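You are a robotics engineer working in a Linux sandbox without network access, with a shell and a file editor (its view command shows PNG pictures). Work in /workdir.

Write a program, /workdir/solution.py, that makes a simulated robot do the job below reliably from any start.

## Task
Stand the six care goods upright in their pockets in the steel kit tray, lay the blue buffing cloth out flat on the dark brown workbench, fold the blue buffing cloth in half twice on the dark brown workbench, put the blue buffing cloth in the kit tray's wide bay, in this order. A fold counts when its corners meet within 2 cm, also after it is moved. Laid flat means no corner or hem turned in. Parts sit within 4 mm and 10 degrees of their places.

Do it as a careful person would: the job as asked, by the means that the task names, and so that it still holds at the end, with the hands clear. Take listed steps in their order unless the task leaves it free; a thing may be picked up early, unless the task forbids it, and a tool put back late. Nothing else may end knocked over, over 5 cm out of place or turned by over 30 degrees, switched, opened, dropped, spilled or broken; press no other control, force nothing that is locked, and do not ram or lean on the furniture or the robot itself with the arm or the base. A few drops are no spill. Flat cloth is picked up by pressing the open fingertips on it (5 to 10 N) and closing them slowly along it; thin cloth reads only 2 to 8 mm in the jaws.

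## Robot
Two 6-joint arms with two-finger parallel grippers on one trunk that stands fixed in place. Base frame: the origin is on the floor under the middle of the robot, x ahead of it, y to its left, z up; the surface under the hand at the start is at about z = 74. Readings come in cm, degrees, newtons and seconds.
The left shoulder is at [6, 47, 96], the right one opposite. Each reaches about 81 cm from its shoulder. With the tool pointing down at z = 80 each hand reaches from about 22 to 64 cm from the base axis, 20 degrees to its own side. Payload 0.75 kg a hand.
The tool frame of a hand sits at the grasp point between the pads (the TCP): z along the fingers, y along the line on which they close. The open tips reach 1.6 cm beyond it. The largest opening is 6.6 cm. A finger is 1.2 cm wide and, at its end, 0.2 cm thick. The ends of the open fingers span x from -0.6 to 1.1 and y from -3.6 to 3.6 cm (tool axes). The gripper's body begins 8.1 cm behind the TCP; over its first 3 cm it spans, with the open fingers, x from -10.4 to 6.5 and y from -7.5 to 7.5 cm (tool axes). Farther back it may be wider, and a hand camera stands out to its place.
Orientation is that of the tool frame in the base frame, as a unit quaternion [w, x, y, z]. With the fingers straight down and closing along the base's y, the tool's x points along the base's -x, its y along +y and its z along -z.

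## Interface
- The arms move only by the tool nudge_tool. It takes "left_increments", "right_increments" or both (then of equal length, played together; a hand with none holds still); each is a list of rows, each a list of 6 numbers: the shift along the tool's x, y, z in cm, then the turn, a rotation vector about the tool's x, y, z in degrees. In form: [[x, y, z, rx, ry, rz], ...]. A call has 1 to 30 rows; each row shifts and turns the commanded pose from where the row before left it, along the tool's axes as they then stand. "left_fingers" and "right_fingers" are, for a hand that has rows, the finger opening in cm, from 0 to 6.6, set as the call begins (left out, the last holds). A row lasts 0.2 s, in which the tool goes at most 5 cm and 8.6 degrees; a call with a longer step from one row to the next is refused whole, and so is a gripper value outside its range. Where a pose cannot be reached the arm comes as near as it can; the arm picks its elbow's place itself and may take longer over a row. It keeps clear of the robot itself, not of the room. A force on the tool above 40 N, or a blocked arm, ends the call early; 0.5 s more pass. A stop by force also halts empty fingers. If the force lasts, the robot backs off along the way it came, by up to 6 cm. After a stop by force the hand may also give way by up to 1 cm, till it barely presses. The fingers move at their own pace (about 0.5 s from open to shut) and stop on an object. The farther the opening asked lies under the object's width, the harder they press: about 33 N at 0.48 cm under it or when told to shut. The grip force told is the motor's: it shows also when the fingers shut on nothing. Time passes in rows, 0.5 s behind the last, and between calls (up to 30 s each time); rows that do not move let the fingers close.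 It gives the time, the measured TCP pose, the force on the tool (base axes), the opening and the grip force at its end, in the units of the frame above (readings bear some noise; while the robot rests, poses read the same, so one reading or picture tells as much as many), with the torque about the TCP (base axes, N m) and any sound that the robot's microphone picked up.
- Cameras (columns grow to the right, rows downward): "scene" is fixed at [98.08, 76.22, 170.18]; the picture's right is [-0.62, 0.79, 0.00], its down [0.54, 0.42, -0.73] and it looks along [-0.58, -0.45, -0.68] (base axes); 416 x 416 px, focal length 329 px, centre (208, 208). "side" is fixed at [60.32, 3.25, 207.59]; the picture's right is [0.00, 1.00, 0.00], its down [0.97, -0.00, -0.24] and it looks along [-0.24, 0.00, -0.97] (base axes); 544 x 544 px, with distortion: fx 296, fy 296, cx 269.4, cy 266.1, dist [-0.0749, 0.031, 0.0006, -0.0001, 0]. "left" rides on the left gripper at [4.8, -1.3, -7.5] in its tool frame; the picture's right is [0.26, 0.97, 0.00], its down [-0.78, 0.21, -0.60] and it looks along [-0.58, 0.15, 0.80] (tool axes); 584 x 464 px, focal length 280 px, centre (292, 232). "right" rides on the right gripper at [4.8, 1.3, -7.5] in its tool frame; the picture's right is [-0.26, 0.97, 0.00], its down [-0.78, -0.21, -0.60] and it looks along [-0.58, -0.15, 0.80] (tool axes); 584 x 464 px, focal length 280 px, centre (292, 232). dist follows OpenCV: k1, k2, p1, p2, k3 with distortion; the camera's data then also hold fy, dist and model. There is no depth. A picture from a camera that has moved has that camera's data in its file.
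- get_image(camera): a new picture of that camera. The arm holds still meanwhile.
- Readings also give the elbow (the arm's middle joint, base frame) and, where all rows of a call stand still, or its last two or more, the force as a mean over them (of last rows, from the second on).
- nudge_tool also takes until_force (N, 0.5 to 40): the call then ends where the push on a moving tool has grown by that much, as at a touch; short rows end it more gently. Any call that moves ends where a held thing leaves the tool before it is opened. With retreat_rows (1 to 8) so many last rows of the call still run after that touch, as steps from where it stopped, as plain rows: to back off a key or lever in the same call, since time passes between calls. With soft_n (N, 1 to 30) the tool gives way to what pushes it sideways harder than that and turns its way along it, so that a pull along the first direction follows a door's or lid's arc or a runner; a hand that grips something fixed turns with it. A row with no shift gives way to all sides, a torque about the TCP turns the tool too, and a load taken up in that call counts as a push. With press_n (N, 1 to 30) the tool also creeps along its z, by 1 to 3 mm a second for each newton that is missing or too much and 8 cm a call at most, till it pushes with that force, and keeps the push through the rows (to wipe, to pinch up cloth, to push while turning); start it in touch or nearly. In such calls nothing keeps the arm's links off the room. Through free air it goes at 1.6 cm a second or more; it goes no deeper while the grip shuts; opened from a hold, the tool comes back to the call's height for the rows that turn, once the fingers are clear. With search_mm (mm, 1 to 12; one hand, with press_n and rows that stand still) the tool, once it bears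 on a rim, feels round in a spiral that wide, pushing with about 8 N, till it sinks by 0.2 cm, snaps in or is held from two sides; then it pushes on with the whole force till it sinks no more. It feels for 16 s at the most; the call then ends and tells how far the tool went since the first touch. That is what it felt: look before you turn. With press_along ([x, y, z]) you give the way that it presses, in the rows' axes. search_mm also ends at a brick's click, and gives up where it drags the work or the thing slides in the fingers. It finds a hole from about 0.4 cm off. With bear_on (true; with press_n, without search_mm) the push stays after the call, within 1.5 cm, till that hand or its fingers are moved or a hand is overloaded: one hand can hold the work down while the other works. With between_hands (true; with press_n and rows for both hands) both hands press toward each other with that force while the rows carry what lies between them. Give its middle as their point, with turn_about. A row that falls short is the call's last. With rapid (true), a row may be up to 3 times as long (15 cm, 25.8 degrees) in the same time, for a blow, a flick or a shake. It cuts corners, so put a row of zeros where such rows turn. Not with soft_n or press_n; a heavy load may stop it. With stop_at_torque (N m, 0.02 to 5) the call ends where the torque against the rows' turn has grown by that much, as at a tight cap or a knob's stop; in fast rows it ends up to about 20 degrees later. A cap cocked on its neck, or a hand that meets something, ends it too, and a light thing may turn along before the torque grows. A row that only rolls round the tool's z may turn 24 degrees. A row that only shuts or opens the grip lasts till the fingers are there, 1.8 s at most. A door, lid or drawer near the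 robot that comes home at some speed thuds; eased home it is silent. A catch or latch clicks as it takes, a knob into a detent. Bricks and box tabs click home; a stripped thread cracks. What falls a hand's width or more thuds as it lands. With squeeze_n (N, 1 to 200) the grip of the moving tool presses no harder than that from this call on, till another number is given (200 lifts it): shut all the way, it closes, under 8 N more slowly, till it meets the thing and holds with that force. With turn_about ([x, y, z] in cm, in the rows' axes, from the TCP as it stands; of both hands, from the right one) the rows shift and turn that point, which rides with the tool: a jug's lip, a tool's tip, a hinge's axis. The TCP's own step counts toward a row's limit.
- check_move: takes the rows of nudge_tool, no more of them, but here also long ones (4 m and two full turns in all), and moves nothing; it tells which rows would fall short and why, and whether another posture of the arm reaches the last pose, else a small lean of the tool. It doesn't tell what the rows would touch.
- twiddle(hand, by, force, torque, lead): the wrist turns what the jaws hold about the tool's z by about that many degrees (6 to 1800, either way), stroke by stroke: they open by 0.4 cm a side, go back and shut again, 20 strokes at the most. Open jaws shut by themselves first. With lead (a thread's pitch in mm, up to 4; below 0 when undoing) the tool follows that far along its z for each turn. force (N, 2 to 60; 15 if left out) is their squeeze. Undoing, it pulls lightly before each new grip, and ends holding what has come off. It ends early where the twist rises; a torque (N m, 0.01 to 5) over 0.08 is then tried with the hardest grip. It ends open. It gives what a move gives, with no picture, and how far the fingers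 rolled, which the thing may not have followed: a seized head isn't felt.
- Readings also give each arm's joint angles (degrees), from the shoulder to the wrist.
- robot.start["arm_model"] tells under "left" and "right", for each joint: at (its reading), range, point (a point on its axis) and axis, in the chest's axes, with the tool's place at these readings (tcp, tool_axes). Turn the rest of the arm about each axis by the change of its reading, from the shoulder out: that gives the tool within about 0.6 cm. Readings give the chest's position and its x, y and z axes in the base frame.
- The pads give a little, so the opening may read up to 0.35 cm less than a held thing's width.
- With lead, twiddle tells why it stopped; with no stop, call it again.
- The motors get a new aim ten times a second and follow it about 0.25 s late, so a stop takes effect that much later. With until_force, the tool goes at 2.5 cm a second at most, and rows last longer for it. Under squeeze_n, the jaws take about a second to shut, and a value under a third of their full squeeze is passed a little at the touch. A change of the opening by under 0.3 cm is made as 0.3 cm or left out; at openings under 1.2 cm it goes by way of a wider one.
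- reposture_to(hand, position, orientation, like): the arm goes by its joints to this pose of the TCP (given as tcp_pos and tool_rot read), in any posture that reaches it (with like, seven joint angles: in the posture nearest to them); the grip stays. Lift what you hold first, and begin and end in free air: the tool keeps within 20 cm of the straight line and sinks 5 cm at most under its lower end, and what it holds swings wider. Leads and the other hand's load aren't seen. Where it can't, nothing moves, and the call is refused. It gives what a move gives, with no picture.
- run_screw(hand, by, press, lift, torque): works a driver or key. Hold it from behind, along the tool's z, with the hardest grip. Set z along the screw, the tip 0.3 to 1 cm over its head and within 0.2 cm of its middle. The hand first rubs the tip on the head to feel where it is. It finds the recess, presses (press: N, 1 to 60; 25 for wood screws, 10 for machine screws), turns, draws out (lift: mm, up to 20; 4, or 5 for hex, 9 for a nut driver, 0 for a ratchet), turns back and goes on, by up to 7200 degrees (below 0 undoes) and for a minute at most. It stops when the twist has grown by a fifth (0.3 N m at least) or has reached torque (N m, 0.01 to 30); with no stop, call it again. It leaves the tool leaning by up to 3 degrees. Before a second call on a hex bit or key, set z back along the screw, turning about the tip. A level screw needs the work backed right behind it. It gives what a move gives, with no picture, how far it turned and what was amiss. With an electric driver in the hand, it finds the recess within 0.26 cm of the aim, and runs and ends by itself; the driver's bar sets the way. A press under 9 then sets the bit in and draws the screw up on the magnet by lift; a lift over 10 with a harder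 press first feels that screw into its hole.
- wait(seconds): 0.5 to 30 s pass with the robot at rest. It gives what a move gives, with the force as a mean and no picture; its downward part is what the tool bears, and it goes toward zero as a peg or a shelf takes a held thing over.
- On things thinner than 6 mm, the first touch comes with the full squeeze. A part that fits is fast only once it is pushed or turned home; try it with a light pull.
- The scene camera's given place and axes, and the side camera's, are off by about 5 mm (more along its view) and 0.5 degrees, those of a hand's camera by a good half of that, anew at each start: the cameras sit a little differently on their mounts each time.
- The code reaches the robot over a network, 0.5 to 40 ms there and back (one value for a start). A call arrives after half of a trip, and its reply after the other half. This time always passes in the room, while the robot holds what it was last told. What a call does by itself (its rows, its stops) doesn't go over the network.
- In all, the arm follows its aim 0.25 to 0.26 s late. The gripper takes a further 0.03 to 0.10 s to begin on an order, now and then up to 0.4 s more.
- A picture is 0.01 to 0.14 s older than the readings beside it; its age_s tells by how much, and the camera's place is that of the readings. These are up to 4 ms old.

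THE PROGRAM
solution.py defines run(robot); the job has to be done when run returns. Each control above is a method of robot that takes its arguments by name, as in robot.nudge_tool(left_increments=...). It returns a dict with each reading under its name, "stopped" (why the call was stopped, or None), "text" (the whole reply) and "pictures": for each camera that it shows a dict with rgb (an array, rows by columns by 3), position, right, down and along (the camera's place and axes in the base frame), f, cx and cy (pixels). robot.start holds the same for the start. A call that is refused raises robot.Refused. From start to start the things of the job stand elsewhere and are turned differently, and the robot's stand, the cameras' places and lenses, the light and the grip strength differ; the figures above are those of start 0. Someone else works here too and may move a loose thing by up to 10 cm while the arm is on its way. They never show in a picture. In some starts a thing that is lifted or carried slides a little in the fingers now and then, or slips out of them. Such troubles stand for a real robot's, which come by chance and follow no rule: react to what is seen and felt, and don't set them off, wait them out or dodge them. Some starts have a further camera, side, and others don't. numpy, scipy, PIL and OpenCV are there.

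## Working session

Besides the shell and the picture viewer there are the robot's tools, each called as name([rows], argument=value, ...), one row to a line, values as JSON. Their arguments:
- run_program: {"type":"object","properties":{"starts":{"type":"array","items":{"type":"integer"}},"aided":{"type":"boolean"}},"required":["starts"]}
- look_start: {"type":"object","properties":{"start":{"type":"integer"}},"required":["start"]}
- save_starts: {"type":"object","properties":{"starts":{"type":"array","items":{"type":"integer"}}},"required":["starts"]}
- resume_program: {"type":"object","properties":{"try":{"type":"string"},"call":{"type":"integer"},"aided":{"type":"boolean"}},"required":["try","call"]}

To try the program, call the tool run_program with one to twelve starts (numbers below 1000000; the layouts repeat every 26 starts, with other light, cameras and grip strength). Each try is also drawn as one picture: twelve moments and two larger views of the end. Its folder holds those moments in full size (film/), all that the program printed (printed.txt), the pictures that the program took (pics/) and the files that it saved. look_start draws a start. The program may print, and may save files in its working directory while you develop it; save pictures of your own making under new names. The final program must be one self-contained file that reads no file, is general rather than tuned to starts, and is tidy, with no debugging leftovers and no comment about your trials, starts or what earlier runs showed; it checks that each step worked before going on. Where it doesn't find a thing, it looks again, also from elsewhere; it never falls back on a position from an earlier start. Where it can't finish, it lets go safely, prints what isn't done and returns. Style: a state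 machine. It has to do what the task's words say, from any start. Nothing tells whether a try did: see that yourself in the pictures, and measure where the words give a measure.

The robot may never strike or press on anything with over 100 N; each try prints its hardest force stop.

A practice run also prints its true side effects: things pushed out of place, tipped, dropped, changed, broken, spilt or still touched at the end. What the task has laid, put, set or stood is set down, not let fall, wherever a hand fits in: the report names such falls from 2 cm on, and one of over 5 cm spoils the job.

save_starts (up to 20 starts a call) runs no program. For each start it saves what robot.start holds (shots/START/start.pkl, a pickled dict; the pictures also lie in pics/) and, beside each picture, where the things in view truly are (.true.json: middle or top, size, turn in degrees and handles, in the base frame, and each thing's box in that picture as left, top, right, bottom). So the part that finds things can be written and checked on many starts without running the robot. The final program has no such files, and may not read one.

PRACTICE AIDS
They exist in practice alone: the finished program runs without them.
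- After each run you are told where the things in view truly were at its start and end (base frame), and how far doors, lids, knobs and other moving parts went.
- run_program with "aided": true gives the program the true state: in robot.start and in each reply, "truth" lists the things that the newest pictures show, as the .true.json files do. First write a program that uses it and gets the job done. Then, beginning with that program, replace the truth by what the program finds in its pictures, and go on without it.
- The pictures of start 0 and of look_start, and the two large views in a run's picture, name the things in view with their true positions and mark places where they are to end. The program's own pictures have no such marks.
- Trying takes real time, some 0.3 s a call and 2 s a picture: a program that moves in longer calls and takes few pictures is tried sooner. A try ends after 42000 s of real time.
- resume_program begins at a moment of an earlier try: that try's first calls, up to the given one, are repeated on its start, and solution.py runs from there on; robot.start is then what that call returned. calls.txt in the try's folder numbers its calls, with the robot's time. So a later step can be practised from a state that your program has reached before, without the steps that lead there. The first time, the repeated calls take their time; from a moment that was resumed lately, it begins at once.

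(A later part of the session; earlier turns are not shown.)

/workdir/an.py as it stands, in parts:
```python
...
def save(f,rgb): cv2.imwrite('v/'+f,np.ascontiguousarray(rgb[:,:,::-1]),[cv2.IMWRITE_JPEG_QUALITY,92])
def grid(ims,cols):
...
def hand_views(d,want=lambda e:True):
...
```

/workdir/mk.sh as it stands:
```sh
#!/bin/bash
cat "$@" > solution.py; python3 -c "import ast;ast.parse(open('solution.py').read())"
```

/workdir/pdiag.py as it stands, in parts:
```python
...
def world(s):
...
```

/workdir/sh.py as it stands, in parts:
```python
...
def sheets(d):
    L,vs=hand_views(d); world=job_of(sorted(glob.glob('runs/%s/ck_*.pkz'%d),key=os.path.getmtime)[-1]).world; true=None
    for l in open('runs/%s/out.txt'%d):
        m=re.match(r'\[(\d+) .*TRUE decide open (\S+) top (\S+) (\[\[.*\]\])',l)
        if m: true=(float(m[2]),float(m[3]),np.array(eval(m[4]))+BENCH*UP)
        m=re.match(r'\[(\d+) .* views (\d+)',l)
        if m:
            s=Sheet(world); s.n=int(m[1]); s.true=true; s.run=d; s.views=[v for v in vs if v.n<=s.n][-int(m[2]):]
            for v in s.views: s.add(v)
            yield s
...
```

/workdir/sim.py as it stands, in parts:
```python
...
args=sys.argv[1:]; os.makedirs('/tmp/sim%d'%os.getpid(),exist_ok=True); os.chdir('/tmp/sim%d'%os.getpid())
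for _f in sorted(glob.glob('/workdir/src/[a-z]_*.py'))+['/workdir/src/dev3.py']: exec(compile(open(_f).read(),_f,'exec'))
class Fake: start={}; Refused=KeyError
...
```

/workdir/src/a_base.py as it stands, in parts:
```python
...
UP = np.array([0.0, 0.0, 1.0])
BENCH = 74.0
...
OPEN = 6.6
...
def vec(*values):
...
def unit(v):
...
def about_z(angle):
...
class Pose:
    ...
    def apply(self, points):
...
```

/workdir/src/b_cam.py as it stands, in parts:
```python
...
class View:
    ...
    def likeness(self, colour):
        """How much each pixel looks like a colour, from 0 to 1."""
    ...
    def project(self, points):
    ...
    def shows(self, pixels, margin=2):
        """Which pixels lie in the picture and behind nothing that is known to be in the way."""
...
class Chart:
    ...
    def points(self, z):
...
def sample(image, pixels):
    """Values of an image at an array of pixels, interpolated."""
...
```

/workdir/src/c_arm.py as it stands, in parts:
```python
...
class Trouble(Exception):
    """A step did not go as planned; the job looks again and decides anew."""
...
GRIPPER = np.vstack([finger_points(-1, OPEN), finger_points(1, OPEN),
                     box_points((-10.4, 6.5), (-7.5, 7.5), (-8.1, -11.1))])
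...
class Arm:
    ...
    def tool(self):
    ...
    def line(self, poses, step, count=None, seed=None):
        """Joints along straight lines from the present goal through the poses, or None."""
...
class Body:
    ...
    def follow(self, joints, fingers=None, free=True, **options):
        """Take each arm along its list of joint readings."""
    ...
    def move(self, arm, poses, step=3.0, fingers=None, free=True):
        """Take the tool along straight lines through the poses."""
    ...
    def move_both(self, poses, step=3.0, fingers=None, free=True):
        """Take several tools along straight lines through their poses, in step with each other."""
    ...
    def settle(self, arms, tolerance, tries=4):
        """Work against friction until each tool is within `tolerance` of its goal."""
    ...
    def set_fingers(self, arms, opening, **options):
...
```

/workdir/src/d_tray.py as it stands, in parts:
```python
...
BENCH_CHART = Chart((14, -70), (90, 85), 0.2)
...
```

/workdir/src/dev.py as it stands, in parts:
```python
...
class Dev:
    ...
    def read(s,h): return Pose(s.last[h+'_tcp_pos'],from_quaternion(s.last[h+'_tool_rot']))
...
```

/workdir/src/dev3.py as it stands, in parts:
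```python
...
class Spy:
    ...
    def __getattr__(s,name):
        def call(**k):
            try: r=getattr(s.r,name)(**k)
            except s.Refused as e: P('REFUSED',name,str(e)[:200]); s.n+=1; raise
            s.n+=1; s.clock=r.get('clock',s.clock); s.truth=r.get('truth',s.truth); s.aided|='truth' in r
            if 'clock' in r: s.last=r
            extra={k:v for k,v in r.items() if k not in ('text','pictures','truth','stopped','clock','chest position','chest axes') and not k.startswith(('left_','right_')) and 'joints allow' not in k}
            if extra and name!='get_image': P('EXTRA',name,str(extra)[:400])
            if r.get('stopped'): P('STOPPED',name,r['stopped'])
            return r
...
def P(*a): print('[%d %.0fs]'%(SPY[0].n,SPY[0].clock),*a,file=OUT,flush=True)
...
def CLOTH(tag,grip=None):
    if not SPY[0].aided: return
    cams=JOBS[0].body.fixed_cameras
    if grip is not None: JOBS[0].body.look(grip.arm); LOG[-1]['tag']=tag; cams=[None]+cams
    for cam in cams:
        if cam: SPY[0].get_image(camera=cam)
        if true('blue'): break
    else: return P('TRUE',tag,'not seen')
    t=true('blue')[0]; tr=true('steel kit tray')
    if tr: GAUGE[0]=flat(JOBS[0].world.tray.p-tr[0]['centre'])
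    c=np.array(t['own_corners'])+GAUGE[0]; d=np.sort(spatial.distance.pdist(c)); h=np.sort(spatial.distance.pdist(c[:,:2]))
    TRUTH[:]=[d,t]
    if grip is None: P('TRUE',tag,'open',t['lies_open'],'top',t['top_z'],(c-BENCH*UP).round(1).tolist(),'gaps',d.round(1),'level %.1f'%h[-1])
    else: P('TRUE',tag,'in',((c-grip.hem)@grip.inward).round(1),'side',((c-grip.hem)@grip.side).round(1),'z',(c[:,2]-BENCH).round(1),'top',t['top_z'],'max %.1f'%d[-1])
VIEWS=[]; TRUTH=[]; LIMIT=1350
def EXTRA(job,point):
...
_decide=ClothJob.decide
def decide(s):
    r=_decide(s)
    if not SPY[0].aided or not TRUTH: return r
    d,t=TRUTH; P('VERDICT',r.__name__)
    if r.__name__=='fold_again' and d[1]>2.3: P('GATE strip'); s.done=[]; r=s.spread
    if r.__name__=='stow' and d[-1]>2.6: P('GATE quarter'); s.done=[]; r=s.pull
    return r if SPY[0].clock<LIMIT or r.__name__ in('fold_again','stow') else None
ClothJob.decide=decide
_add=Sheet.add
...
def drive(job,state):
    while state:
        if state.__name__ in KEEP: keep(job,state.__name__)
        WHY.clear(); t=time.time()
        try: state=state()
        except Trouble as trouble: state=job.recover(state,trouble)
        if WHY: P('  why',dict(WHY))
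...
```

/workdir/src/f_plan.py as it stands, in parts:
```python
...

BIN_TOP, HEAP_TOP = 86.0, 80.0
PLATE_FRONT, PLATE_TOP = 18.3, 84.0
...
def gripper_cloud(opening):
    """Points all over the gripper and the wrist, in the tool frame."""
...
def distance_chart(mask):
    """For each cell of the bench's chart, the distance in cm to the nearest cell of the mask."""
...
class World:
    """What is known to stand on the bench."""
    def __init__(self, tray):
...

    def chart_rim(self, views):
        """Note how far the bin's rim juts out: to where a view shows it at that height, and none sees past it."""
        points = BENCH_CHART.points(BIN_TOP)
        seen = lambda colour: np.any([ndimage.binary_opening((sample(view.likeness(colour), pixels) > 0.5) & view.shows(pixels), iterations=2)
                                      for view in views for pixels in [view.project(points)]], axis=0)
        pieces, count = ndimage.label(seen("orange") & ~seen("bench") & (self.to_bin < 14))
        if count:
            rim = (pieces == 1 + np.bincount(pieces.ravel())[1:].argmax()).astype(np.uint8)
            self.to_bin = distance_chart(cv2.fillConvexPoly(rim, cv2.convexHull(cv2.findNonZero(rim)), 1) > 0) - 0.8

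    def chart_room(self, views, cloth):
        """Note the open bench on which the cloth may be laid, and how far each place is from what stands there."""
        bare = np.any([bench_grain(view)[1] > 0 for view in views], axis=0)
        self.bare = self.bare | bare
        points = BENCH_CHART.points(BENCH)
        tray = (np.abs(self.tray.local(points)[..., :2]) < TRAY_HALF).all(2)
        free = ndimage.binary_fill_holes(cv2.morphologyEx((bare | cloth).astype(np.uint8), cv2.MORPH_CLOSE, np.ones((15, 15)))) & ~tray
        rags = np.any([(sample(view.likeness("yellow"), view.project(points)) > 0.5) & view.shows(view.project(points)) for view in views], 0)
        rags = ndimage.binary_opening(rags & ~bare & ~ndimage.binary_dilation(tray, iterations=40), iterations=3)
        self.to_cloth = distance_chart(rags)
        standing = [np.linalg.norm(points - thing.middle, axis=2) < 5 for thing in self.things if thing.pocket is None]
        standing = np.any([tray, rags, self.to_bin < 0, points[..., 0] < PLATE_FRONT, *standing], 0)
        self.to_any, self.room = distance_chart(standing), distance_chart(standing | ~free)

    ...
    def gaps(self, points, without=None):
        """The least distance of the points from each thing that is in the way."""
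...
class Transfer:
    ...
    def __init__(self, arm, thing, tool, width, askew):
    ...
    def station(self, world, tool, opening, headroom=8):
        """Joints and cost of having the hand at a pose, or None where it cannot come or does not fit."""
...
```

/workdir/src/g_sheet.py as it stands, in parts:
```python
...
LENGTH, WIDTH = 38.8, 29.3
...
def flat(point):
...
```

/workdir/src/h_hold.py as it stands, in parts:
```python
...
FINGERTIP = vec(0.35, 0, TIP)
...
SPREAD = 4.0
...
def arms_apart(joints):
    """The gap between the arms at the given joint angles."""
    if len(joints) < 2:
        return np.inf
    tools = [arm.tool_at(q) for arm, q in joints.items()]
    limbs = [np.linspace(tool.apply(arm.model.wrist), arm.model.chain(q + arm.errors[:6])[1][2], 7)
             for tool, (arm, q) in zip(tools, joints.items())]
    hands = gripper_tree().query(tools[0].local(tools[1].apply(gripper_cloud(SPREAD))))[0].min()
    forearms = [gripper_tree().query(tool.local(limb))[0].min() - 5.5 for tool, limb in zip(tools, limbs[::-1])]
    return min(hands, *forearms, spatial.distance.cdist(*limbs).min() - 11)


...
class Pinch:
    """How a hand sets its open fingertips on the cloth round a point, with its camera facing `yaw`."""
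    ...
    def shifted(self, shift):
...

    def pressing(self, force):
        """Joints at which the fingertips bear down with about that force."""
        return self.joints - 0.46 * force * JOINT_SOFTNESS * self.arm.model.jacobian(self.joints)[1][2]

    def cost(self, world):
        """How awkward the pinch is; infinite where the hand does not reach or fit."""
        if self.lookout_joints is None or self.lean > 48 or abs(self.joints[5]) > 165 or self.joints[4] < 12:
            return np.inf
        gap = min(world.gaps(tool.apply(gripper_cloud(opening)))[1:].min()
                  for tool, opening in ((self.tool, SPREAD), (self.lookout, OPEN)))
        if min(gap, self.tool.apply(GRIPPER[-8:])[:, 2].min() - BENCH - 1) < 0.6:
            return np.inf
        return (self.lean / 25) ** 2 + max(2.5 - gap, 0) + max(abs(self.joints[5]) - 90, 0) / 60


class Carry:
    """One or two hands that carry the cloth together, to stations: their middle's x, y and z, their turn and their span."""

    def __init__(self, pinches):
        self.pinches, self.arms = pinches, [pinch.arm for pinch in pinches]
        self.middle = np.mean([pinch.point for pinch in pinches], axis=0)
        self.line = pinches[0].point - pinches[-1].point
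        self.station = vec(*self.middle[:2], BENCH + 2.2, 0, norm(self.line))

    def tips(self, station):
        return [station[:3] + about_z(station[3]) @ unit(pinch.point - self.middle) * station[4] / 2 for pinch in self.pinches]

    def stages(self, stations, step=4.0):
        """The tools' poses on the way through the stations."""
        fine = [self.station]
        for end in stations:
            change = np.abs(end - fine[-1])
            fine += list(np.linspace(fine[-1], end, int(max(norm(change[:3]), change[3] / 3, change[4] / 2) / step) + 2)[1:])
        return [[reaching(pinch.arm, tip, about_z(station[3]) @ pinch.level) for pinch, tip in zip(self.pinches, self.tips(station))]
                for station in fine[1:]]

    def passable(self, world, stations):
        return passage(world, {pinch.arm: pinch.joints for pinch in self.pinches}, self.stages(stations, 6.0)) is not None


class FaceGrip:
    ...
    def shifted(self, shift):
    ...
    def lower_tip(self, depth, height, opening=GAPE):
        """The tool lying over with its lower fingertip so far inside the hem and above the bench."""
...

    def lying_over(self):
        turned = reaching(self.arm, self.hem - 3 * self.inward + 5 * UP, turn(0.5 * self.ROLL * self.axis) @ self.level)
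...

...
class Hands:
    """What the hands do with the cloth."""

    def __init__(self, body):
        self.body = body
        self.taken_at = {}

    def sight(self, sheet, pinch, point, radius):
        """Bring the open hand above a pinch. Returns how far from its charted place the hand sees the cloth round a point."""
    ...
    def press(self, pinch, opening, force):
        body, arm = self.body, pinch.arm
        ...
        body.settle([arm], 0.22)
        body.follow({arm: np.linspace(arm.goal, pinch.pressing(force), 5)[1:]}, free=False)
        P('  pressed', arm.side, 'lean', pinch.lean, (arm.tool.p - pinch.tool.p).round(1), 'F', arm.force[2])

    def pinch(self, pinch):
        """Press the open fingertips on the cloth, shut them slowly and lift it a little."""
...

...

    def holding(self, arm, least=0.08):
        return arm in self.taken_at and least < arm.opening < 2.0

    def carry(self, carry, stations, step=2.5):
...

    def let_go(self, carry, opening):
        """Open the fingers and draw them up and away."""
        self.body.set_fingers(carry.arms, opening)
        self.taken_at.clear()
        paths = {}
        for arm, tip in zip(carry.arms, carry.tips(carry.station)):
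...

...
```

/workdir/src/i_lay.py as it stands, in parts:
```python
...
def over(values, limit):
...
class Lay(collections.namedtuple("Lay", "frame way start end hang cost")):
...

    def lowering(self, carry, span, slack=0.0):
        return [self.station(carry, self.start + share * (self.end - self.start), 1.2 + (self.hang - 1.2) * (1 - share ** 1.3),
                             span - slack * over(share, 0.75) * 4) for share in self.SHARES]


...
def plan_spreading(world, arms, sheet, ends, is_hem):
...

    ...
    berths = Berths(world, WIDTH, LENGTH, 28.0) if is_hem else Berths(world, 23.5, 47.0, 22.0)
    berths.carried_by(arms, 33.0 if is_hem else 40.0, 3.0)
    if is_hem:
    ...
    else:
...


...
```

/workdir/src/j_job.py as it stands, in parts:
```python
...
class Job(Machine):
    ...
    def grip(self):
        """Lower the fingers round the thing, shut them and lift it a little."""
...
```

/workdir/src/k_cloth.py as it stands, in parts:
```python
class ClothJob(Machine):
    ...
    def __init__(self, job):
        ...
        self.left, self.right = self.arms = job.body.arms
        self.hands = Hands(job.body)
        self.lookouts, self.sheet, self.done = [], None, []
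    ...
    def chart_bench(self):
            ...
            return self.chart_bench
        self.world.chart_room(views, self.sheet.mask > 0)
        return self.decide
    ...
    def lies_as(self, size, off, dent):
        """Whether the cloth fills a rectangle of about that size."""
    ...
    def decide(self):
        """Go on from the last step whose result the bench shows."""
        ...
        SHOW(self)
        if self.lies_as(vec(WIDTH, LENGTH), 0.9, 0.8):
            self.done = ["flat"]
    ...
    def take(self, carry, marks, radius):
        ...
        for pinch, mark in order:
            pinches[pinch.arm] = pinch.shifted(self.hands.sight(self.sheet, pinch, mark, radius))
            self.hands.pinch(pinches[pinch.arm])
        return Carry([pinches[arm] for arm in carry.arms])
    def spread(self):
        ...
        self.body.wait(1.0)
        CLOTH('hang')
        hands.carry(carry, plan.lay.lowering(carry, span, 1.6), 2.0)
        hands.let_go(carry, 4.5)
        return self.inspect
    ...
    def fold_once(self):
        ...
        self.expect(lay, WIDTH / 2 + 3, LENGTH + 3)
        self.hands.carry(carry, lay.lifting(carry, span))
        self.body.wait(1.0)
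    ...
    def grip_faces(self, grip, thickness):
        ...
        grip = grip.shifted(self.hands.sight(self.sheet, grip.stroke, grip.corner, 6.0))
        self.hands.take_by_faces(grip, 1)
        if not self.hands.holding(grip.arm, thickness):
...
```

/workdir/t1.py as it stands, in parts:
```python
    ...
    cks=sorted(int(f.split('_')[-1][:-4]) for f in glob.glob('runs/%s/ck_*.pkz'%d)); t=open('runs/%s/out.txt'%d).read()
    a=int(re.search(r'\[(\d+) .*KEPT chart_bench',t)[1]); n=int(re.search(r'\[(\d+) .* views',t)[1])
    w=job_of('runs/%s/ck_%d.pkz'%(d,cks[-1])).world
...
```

View /workdir/v/a.jpg

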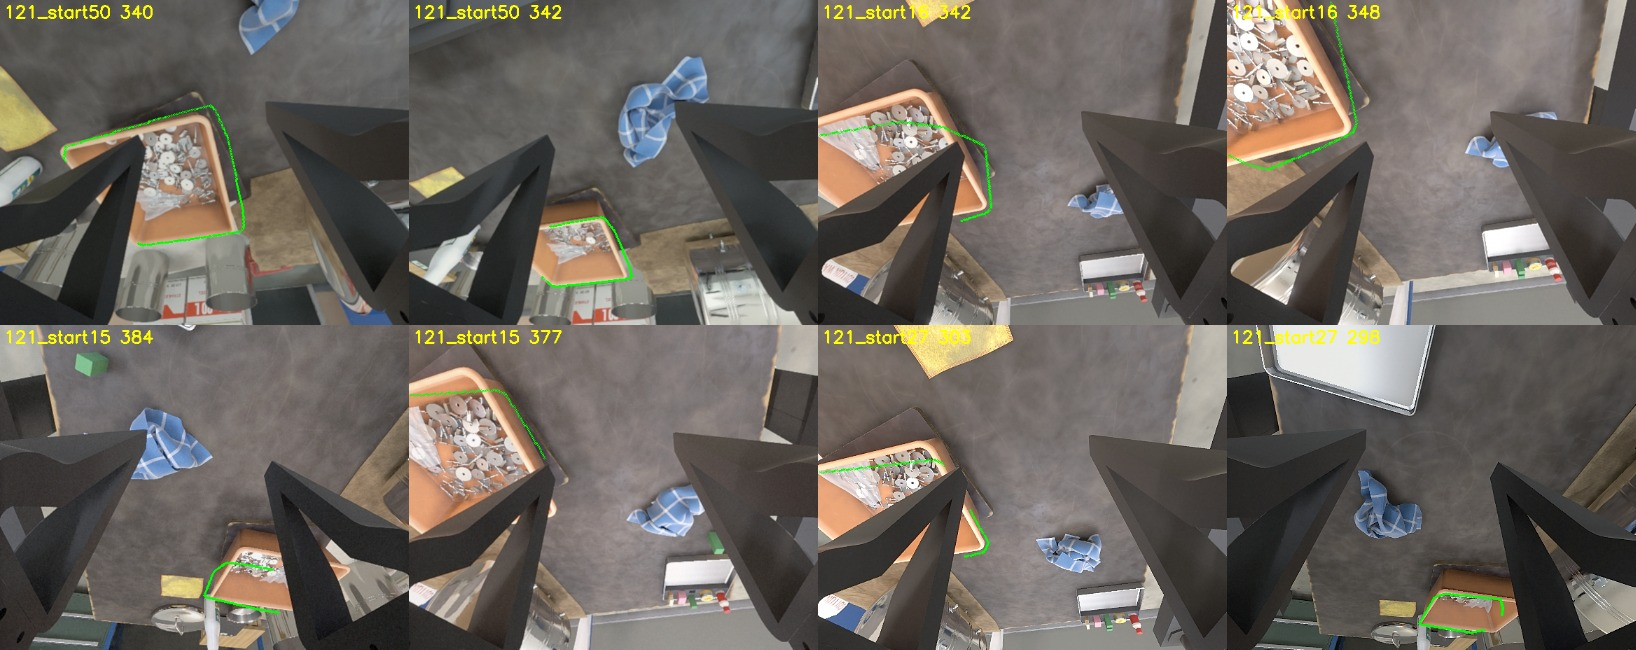

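```bash
cd /workdir; python3 - <<'E'
s=open('src/f_plan.py').read()
a=s.index("        seen = lambda colour: np.any([ndimage.binary_opening"); b=s.index("    def chart_room")
s=s[:a]+'''        seen = lambda colour, width: np.any([ndimage.uniform_filter(sample(view.likeness(colour), pixels) * view.shows(pixels), width) > 0.8
                                             for view in views for pixels in [view.project(points)]], axis=0)
        pieces, count = ndimage.label(seen("orange", 3) & ~seen("bench", 25) & (self.to_bin < 20))
        sizes = np.bincount(pieces.ravel())
        rim = ((sizes > 0.15 * sizes[1:].max(initial=0))[pieces] & (pieces > 0)).astype(np.uint8)
        if count:
            self.to_bin = distance_chart(cv2.fillConvexPoly(rim, cv2.convexHull(cv2.findNonZero(rim)), 1) > 0) - 0.3

'''+s[b:]
open('src/f_plan.py','w').write(s)
E
python3 t1.py
```

```text
121_start50 9 [ 55.6 -61.2  74. ] [ 86.  -19.4  74. ]
121_start16 9 [ 62.2 -53.   74. ] [ 89.8 -27.2  74. ]
121_start15 10 [ 65.  -28.2  74. ] [ 89.8 -10.6  74. ]
121_start27 8 [ 65.4 -51.8  74. ] [ 89.8 -25.2  74. ]
```

View /workdir/v/a.jpg

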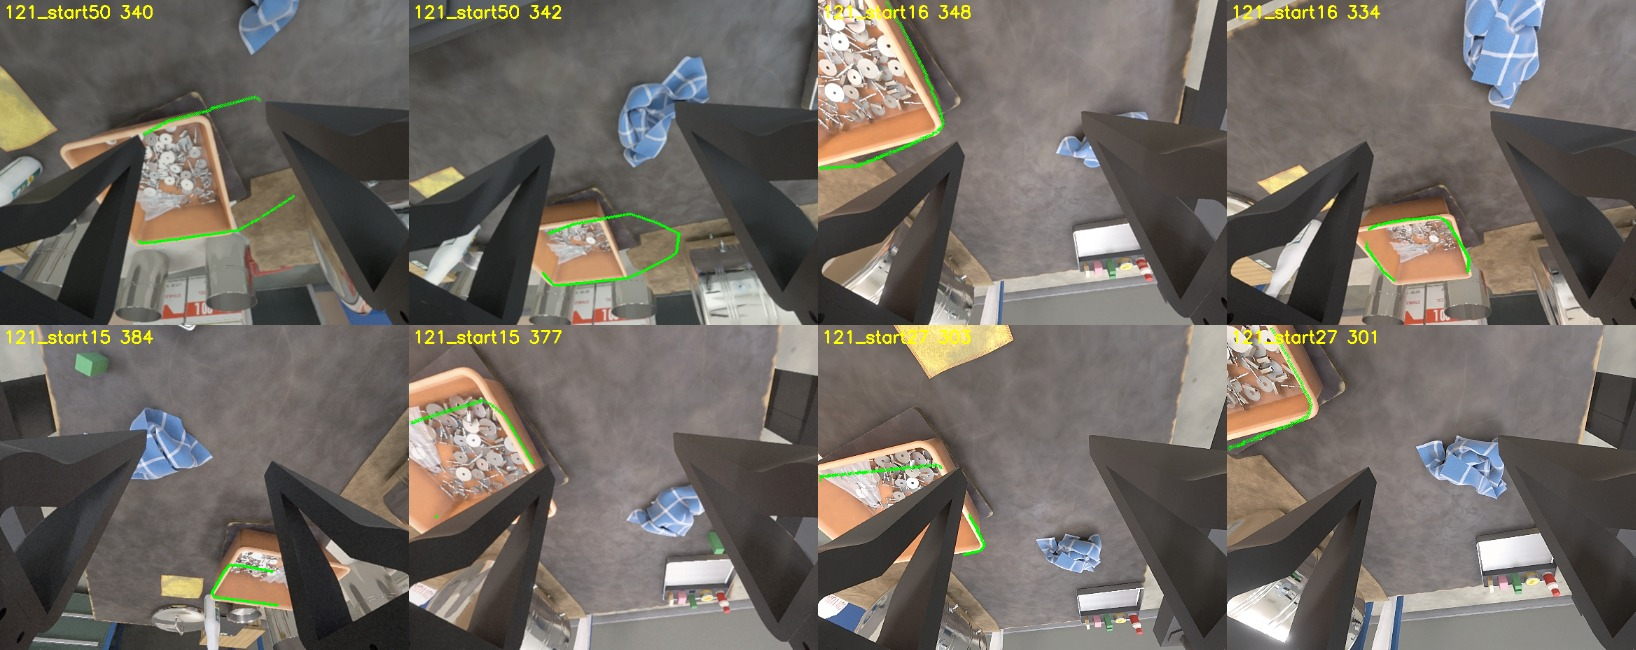

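```bash
cd /workdir; cat > t2.py <<'E'
exec(open('sh.py').read())
ims=[]
for d in('121_start50','121_start16','121_start15','121_start27'):
    t=open('runs/%s/out.txt'%d).read()
    a=int(re.search(r'\[(\d+) .*KEPT chart_bench',t)[1]); n=int(re.search(r'\[(\d+) .* views',t)[1])
    L,V=hand_views(d,lambda e:a<e['n']<=n)
    for z in (84,86,88,86):
        pts=BENCH_CHART.points(z)[:400,150:]; W=[v.shows(v.project(pts)) for v in V]
        if len(ims)%4==3: im=np.repeat((255*sum(w*sample(v.likeness('orange'),v.project(pts)) for v,w in zip(V,W))/np.maximum(sum(W),1))[...,None],3,2)
        else: im=sum(w[...,None]*sample(v.rgb,v.project(pts)).astype(float) for v,w in zip(V,W))/np.maximum(sum(W),1)[...,None]
        ims.append(im.astype(np.uint8))
print(BENCH_CHART.shape,pts[0,0],pts[-1,-1])
save('a.jpg',grid(ims,8))
E
python3 t2.py; grep -n "COLOURS" -A8 src/b_cam.py | head -12
```

```text
(775, 380) [ 44. -70.  86.] [89.8  9.8 86. ]
6:COLOURS = {"bench": ((-0.09, 0.09), (-0.09, 0.08), (-0.7, 0.55)),
7-           "red": ((0.55, 9), (-0.4, 0.3), (-9, 9)),
8-           "yellow": ((0.0, 0.45), (-9, -0.6), (-9, 9)),
9-           "green": ((-9, -0.27), (-0.8, -0.12), (-9, 9)),
10-           "pink": ((0.18, 0.55), (0.06, 0.4), (-9, 9)),
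11-           "orange": ((0.31, 0.62), (-0.7, -0.22), (-9, 9)),
12-           "wood": ((0.08, 0.34), (-0.62, -0.22), (-9, 9)),
13-           "cream": ((-0.11, 0.1), (-0.32, -0.07), (0.3, 9)),
14-           "white": ((-0.18, 0.1), (-0.07, 0.16), (0.15, 9)),
--
44:            low, high = (np.array(COLOURS[colour]).T + self.bench_tint).astype(np.float32)
45-            least, most = self.tint_bounds
```

View /workdir/v/a.jpg

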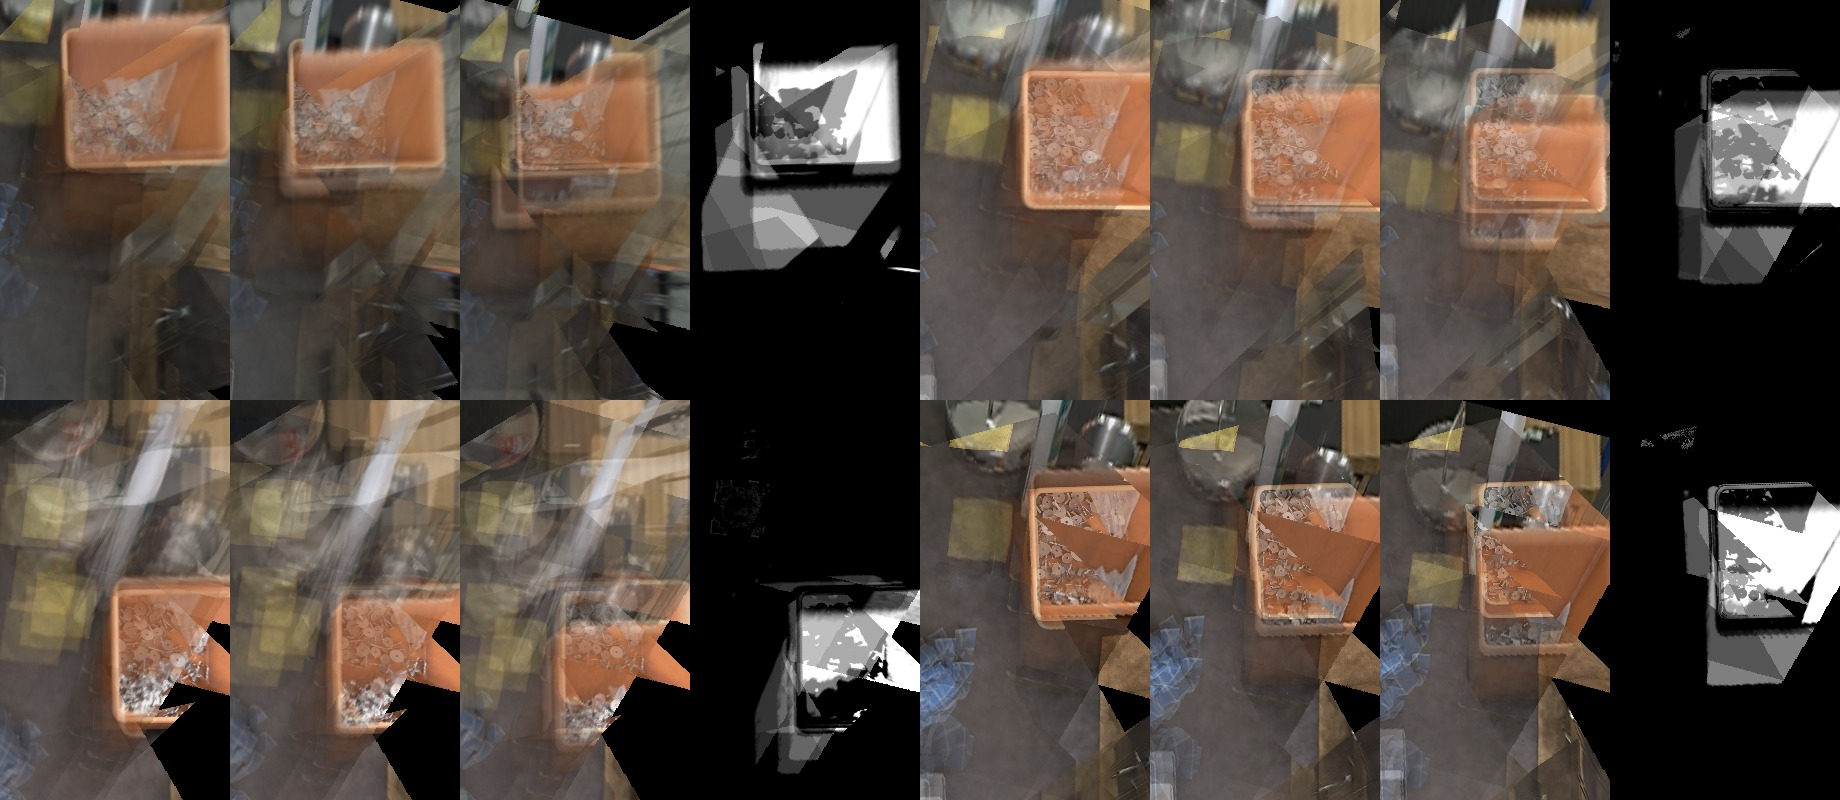

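```bash
cd /workdir; python3 - <<'E'
s=open('src/f_plan.py').read()
a=s.index("    def chart_rim"); b=s.index("    def chart_room")
s=s[:a]+'''    def chart_rim(self, views):
        """Find the bin's pale rim, which juts out well beyond its foot."""
        pixels = [view.project(BENCH_CHART.points(BIN_TOP - 1.2)) for view in views]
        shown = [view.shows(own) for view, own in zip(views, pixels)]
        glow = [sample(np.clip(tint[..., 0] - tint[..., 1] - 0.25, 0, 0.3) * np.clip(tint[..., 2], 0, 2), own)
                for view, own in zip(views, pixels) for tint in [view.tint - view.bench_tint.astype(np.float32)]]
        glow = np.float32(sum(np.multiply(glow, shown)) / (sum(shown) + 0.5))
        x, y = np.meshgrid(np.arange(-2, 22, BENCH_CHART.cell), np.arange(-16, 16, BENCH_CHART.cell))
        inside = np.minimum(x, BIN_HALF - np.abs(y))
        match = cv2.matchTemplate(glow, np.float32(np.sign(inside) * (np.abs(inside) < 1.2)), cv2.TM_CCORR)
        row, column = np.unravel_index(match.argmax(), match.shape)
        x, y, _ = np.moveaxis(BENCH_CHART.points(0) - BENCH_CHART.points(0)[row, column] - (2, 16, 0), 2, 0)
        rim = (x > 0) & (np.abs(y) < BIN_HALF)
        P('  rim', match.max(), BENCH_CHART.points(0)[row, column] + (2, 16, 0))
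        self.to_bin = distance_chart(rim) - 0.8 if (self.to_bin[rim] < 0).any() else self.to_bin - 5

'''+s[b:]
s=s.replace("BIN_TOP, HEAP_TOP = 86.0, 80.0","BIN_TOP, BIN_HALF, HEAP_TOP = 85.7, 14.0, 80.0")
open('src/f_plan.py','w').write(s)
E
sed -i 's/^ims=\[\]/ims=[]; P=print/' t1.py; python3 t1.py
```

```text
  rim 188.77081 [ 56.2 -50.    0. ]
121_start50 9 [ 55.6 -64.8  74. ] [ 89.8 -35.4  74. ]
  rim 154.94464 [ 63.8 -42.    0. ]
121_start16 9 [ 63.2 -56.8  74. ] [ 89.8 -27.4  74. ]
  rim 122.06208 [ 65.6 -19.    0. ]
121_start15 10 [ 65.  -33.8  74. ] [89.8 -4.4 74. ]
  rim 160.5082 [ 65.4 -40.2   0. ]
121_start27 8 [ 64.8 -55.   74. ] [ 89.8 -25.6  74. ]
```

View /workdir/v/a.jpg

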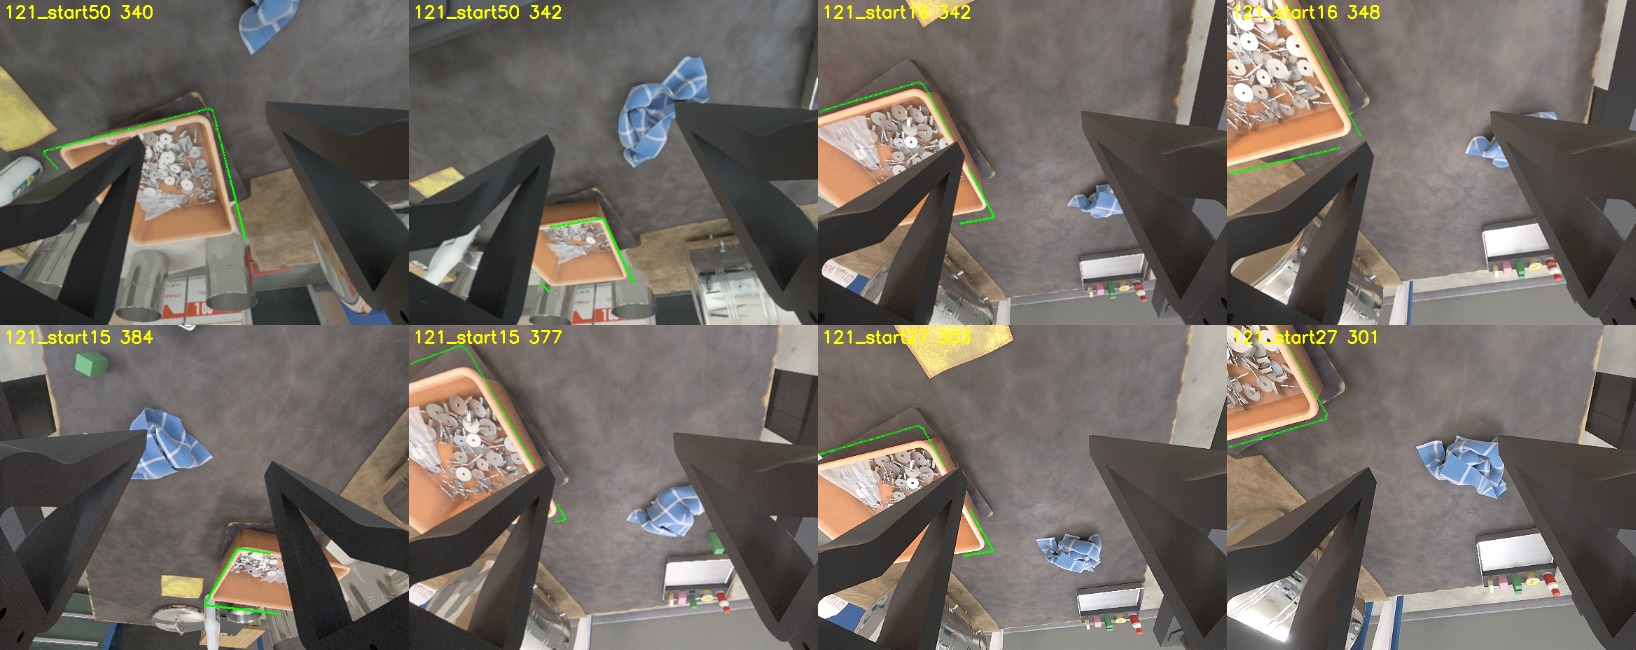

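```bash
cd /workdir
python3 - <<'E'
import re
def sub(f,a,b,n=1):
    s=open(f).read(); assert a in s,(f,a); open(f,'w').write(s.replace(a,b) if n==0 else s.replace(a,b,n))
sub('src/f_plan.py',"rags, self.to_bin < 0, points","rags, self.to_bin < 2, points")
sub('src/k_cloth.py',"        self.world.chart_room(views, self.sheet.mask > 0)","        self.world.chart_rim(views)\n        self.world.chart_room(views, self.sheet.mask > 0)")
H='src/h_hold.py'
sub(H,'''    def pressing(self, force):''','''    def sideways(self, way):
        """The direction in which the fingers close, as far as it goes that way."""
        closing = self.level[:, 1]
        return closing * np.clip(1.5 * closing @ unit(way), -1, 1)

    def pressing(self, force):''')
sub(H,'''            return np.inf
        gap = min(''','''            return np.inf
        if self.shifted(1.8 * unit(flat(self.point - self.arm.shoulder))).joints is None:
            return np.inf
        gap = min(''')
a=open(H).read(); i=a.index("    def pinch(self, pinch):"); j=a.index("    def holding(self")
a=a[:i]+'''    def slide(self, pinch, opening, force):
        """Set the fingers' opening while the hand goes on to a pinch, bearing down."""
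        self.body.follow({pinch.arm: np.linspace(pinch.arm.goal, pinch.pressing(force), 5)[1:]}, opening, free=False, squeeze_n=60)

    def pinch(self, pinch, inward):
        """Press the open fingertips on the cloth, draw the outer one to the inner one and lift a little. Returns the pinch then."""
        body, arm = self.body, pinch.arm
        shut = pinch.shifted(pinch.sideways(inward) * SPREAD / 2)
        shut = pinch if shut.joints is None else shut
        for force in (7, 9):
            self.press(pinch, SPREAD, force)
            self.taken_at[arm] = shut.tool
            try:
                self.slide(shut, 0.0, force)
            except Slip:
                body.set_fingers([arm], 0.0)
            body.move(arm, [shut.tool.shifted(2 * UP)], 1.0, 0.0, free=False)
            P('  pinched', arm.side, arm.opening)
            if self.holding(arm):
                return shut
        raise Trouble("the %s hand does not get hold of the cloth" % arm.side)

    def take_by_faces(self, grip):
        """Arch the end, feel for the bench, slide a finger along it under the arch, and shut."""
        body, arm = self.body, grip.arm
        self.press(grip.stroke, OPEN, 5.5)
        body.set_fingers([arm], 3.3, squeeze_n=200)
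        body.move(arm, [grip.stroke.tool.shifted(1.3 * UP)], 1.0, 3.8, free=False)
        body.move(arm, [grip.stroke.tool.shifted(3.5 * UP)], 1.5, OPEN, free=False)
        body.move(arm, grip.lying_over(), 2.5, grip.GAPE)
        body.settle([arm], 0.2)
        CLOTH('arch', grip)
        body.move(arm, [grip.lower_tip(-1.4, -0.8)], 0.4, free=False)
        floor = grip.tip_of(arm.tool)[1]
        P('  touch', grip.tip_of(arm.tool), arm.force)
        body.move(arm, [grip.lower_tip(-1.2, floor - 0.25), grip.lower_tip(1.0, floor - 0.25)], 0.5, free=False)
        P('  slid', grip.tip_of(arm.tool), arm.force)
        lag = np.clip(1.0 - grip.tip_of(arm.tool)[0], 0, 1.2)
        body.move(arm, [grip.lower_tip(1.0 + lag, floor - 0.1), grip.lower_tip(2.1 + lag / 2, floor + 0.9)], 0.5, free=False)
        P('  in', grip.tip_of(arm.tool))
        CLOTH('in', grip)
        body.follow({arm: arm.line([grip.shut()], 1.0, 3)}, 0.0, free=False)
        self.taken_at[arm] = grip.shut()
        CLOTH('shut %.2f' % arm.opening, grip)

'''+a[j:]
a=a.replace('''    def lying_over(self):''','''    def tip_of(self, tool):
        """How far inside the hem and above the bench the open tool's lower fingertip is."""
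        tip = tool.apply(FINGERTIP + vec(0, -np.sign(tool.R[2, 1]) * self.GAPE / 2, 0)) - self.hem
        return vec(tip @ about_z(self.askew) @ self.inward, tip[2])

    def lying_over(self):''')
a=a.replace('''    def let_go(self, carry, opening):
        """Open the fingers and draw them up and away."""
        self.body.set_fingers(carry.arms, opening)
        self.taken_at.clear()
''','''    def iron(self, carry):
        """Press the fingertips down and part them, the outer ones outward, so that the pinched pleats lie flat again."""
        tips = carry.tips(carry.station)
        shut = [Pinch(pinch.arm, tip, pinch.yaw + carry.station[3]) for pinch, tip in zip(carry.pinches, tips)]
        parted = [pinch.shifted(pinch.sideways(flat(tip - carry.station[:3])) * SPREAD / 2) for pinch, tip in zip(shut, tips)]
        for pinches, opening in ((shut, None), (parted, SPREAD + 0.4)):
            self.body.follow({pinch.arm: np.linspace(pinch.arm.goal, pinch.pressing(4), 5)[1:]
                              for pinch, *both in zip(pinches, shut, parted) if all(np.isfinite(p.cost(self.world)) for p in both)}, opening, free=False)

    def let_go(self, carry, opening):
        """Open the fingers and draw them up and away."""
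        self.body.set_fingers(carry.arms, opening)
        self.taken_at.clear()
''')
a=a.replace('''    def __init__(self, body):
        self.body = body
        self.taken_at = {}''','''    def __init__(self, body, world):
        self.body, self.world = body, world
        self.taken_at = {}''')
open(H,'w').write(a)
K='src/k_cloth.py'
sub(K,"Hands(job.body)","Hands(job.body, job.world)")
sub(K,'''            pinches[pinch.arm] = pinch.shifted(self.hands.sight(self.sheet, pinch, mark, radius))
            self.hands.pinch(pinches[pinch.arm])''','''            pinches[pinch.arm] = self.hands.pinch(pinch.shifted(self.hands.sight(self.sheet, pinch, mark, radius)), carry.middle - pinch.point)''')
sub(K,"self.hands.take_by_faces(grip, 1)","self.hands.take_by_faces(grip)")
sub(K,'''        hands.carry(carry, plan.lay.lowering(carry, span, 1.6), 2.0)
        hands.let_go(carry, 4.5)''','''        hands.carry(carry, plan.lay.lowering(carry, span), 2.0)
        hands.iron(carry)
        hands.let_go(carry, 4.5)''')
E
grep -n "def unit" -A3 src/a_base.py; grep -n "least, most = " src/i_lay.py
```

```text
23:def unit(v):
24-    v = np.asarray(v, float)
25-    return v / max(np.linalg.norm(v), 1e-9)
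26-
158:            least, most = (carry.station[4] - 3.0, LENGTH - 2) if is_hem else (max(carry.station[4] - 3.0, 26.0), 45.0)
```

```bash
cd /workdir; python3 - <<'E'
def sub(f,a,b,n=1):
    s=open(f).read(); assert a in s,(f,a); open(f,'w').write(s.replace(a,b) if n==0 else s.replace(a,b,n))
H='src/h_hold.py'
a=open(H).read(); i=a.index("    def iron(self"); j=a.index("    def let_go(self")
a=a[:i]+'''    def iron(self, carry):
        """Press the fingertips down and part them, the outer ones outward, so that the pinched pleats lie flat again."""
        stages = []
        for held, tip in zip(carry.pinches, carry.tips(carry.station)):
            shut = Pinch(held.arm, tip, held.yaw + carry.station[3])
            parted = shut.shifted(shut.sideways(flat(tip - carry.station[:3])) * SPREAD / 2)
            if shut.fits(self.world) and parted.fits(self.world):
                stages.append((shut, parted))
        P('  iron', len(stages))
        if stages:
            self.body.move_both({shut.arm: [shut.tool.shifted(0.7 * UP)] for shut, _ in stages}, 2.0, free=False)
            for pinches, opening in zip(zip(*stages), (None, SPREAD + 0.4)):
                self.slide(pinches, opening, 4)

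'''+a[j:]
a=a.replace('''    def slide(self, pinch, opening, force):
        """Set the fingers' opening while the hand goes on to a pinch, bearing down."""
        self.body.follow({pinch.arm: np.linspace(pinch.arm.goal, pinch.pressing(force), 5)[1:]}, opening, free=False, squeeze_n=60)
''','''    def slide(self, pinches, opening, force):
        """Set the fingers' opening while the hands go on to pinches close by, bearing down."""
        paths = {pinch.arm: np.linspace(pinch.arm.goal, pinch.pressing(force), 5)[1:] for pinch in pinches}
        self.body.follow(paths, opening, free=False, squeeze_n=60)
''').replace("self.slide(shut, 0.0, force)","self.slide([shut], 0.0, force)")
a=a.replace("        body.follow({arm: np.linspace(arm.goal, pinch.pressing(force), 5)[1:]}, free=False)\n","        self.slide([pinch], None, force)\n")
i=a.index("    def cost(self, world):"); j=a.index("class Carry")
a=a[:i]+'''    def fits(self, world):
        return (self.joints is not None and self.lean <= 48 and self.tool.apply(GRIPPER[-8:])[:, 2].min() > BENCH + 1.6
                and world.gaps(self.tool.apply(gripper_cloud(SPREAD)))[1:].min() > 0.6)

    def cost(self, world):
        """How awkward the pinch is; infinite where the hand does not reach or fit, with some reach to spare."""
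        if self.lookout_joints is None or abs(self.joints[5]) > 165 or self.joints[4] < 12 or not self.fits(world):
            return np.inf
        gap = min(world.gaps(tool.apply(gripper_cloud(opening)))[1:].min()
                  for tool, opening in ((self.tool, SPREAD), (self.lookout, OPEN)))
        if gap < 0.6 or self.shifted(1.8 * unit(flat(self.point - self.arm.shoulder))).joints is None:
            return np.inf
        return (self.lean / 25) ** 2 + max(2.5 - gap, 0) + max(abs(self.joints[5]) - 90, 0) / 60


'''+a[j:]
open(H,'w').write(a)
sub('src/i_lay.py',"least, most = (carry.station[4] - 3.0, LENGTH - 2) if is_hem else (max(carry.station[4] - 3.0, 26.0), 45.0)","least, most = (carry.station[4] - 5.0, LENGTH - 4) if is_hem else (max(carry.station[4] - 5.0, 24.0), 43.0)")
sub('src/i_lay.py',"33.0 if is_hem else 40.0","31.0 if is_hem else 39.0")
sub('src/i_lay.py',"def lowering(self, carry, span, slack=0.0):","def lowering(self, carry, span):")
sub('src/i_lay.py',"""(1 - share ** 1.3),
                             span - slack * over(share, 0.75) * 4) for share in self.SHARES]""","""(1 - share ** 1.3), span)
                for share in self.SHARES]""")
sub('src/k_cloth.py',"        CLOTH('hang')\n        hands.carry(carry, plan","        hands.carry(carry, plan")
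sub('src/k_cloth.py',"        CLOTH('hang')\n        self.hands.carry","        self.hands.carry")
sub('src/k_cloth.py',"if self.lies_as(vec(WIDTH, LENGTH), 0.9, 0.8):","if self.lies_as(vec(WIDTH, LENGTH), 1.2, 1.2):")
D='src/dev3.py'
sub(D,"and 'joints allow' not in k}","and 'joints allow' not in k and 'stops so far' not in k}")
sub(D,"""    for cam in cams:
""","""    if tag=='decide': cams=[None]+cams
    TRUTH.clear()
    for cam in cams:
""")
sub(D,"VIEWS=[]; TRUTH=[]; LIMIT=1350","VIEWS=[]; TRUTH=[]; OPT=eval('dict(%s)'%open('/workdir/opts.txt').read())")
a=open(D).read(); i=a.index("def decide(s):"); j=a.index("ClothJob.decide=decide")
a=a[:i]+'''def decide(s):
    r=_decide(s); P('VERDICT',r.__name__)
    if TRUTH and OPT.get('gate'):
        d,t=TRUTH
        if r.__name__=='fold_again' and d[1]>2.3: P('GATE strip'); s.done=[]; r=s.spread
        if r.__name__=='stow' and d[-1]>2.6: P('GATE quarter'); s.done=[]; r=s.pull
    return None if OPT.get('once') and r.__name__ in('spread','pull') and s.attempts['first fold'] else r
'''+a[j:]
a=a.replace("""        WHY.clear(); t=time.time()
""","""        if state.__name__ in('spread','pull') and time.time()-T0>OPT.get('real',1e9): return P('TIME')
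        if state.__name__=='choose' and not OPT.get('goods',1): return
        if state.__name__ in OPT.get('stop',()): return
        WHY.clear(); t=time.time()
""")
open(D,'w').write(a)
E
echo "goods=0,gate=1,once=1,real=1000" > opts.txt; ./mk.sh src/[a-k]_*.py src/dev3.py; cat sim.py | head -50
```

```text
# offline run of the cloth states: exact arms, drawn pictures, scripted cloth
import sys,os,json,glob,traceback,types
args=sys.argv[1:]; os.makedirs('/tmp/sim%d'%os.getpid(),exist_ok=True); os.chdir('/tmp/sim%d'%os.getpid())
for _f in sorted(glob.glob('/workdir/src/[a-z]_*.py'))+['/workdir/src/dev3.py']: exec(compile(open(_f).read(),_f,'exec'))
class Fake: start={}; Refused=KeyError
Spy(Fake()); KEEP.clear(); VERBOSE='-v' in args; LINES=[]
def P(*a):
    t=' '.join(map(str,a))
    if VERBOSE or t.startswith(('FOLD','STOW',' plan','PULL','TROUBLE','  why','END')): print(t[:230])
SHOW=lambda j:None; EXTRA=lambda j,p:None
def truth(n):
    th={}
    for f in glob.glob('/workdir/shots/%d/pics/*.true.json'%n):
        for t in json.load(open(f))['things']: th[t['name']]=t
    return th
TEX=Chart((0,-120),(110,90),0.2); S=types.SimpleNamespace()
def rect(frame,a,b): return frame.apply(np.array([(-a,-b,0),(a,-b,0),(a,b,0),(-a,b,0)])/2)
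def paint():
    im=np.full(TEX.shape+(3,),(150,150,135),np.uint8); T=Pose(S.table,np.eye(3))
    for poly,col in ((rect(T,72,158),(59,55,54)),(rect(T.shifted(vec(25,-9.2,0)),36,27.5),(170,100,60)),(rect(T.shifted(vec(-3,-38,0)),15,15),(150,135,50)),(rect(S.tray,26.8,24.6),(170,170,170)),(S.cloth,(55,85,130))):
        im[TEX.polygon(poly)>0]=col
    S.im=im
def picture(self,cam):
    a=self.left if cam=='left' else self.right; pose=a.camera_at(a.q)[0]; SPY[0].n+=1
    pic=dict(rgb=np.zeros((464,584,3),np.uint8),position=pose.p,right=pose.R[:,0],down=pose.R[:,1],along=pose.R[:,2],f=280,cx=292,cy=232)
    pts=vec(25,-20,BENCH+0.2)+np.array([(0,0,0),(1,0,0),(1,1,0),(0,1,0)])*5; K=np.array([[280,0,291.5],[0,280,231.5],[0,0,1]])
    H=K@pose.R.T@np.column_stack([vec(0.2,0,0),vec(0,0.2,0),vec(*TEX.low,BENCH+0.2)-pose.p])
    pic['rgb']=cv2.warpPerspective(S.im,H,(584,464)); return View(pic)
def send(self,rows,fingers=None,**o):
    SPY[0].n+=1; SPY[0].clock+=0.5+0.2*max(map(len,rows.values()))
    for a,r in rows.items():
        assert all(norm(x[:3])<=5 and norm(x[3:])<=8.6 for x in r),('row too long',max(norm(x[:3]) for x in r),max(norm(x[3:]) for x in r))
        a.q=a.goal.copy()
        if fingers is not None: a.opening=max(fingers,0.37)
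    g=arms_apart({a:a.q for a in self.arms})
    if g<1: print('ARMS MEET %.1f'%g)
Body.send=send; Body.picture=picture; Body.wait=lambda s,t:None; Arm.learn_give=lambda s,m:None; Job.locate_tray=lambda s:(s.body.park(s.right),s.body.travel(s.left,next(s.left.viewpoints(s.world.tray.apply([0,0,FOAM]),(28,33,38),87))))
_expect=ClothJob.expect
def expect(s,lay,*a): S.lay=lay; _expect(s,lay,*a)
ClothJob.expect=expect
_let=Hands.let_go
def let_go(s,carry,o):
    _let(s,carry,o); l=S.lay; w=l.way
    if l.hang==28: S.cloth=rect(l.frame,WIDTH,LENGTH)
    elif l.hang==14.5: S.cloth=rect(l.frame,WIDTH/2,LENGTH)
    elif l.hang==22: S.cloth=l.frame.apply(np.array([(11.7,24.2,0),(-11.7,6.55,0),(-6.6,0,0),(-11.7,-6.55,0),(11.7,-24.2,0)])*vec(w,1,1))
    else: S.cloth=l.frame.apply(np.array([(18,0,0),(0,9,0),(-20,0,0),(0,-9,0)])*vec(w,1,1))
    paint()
Hands.let_go=let_go
_att=ClothJob.attempt
```

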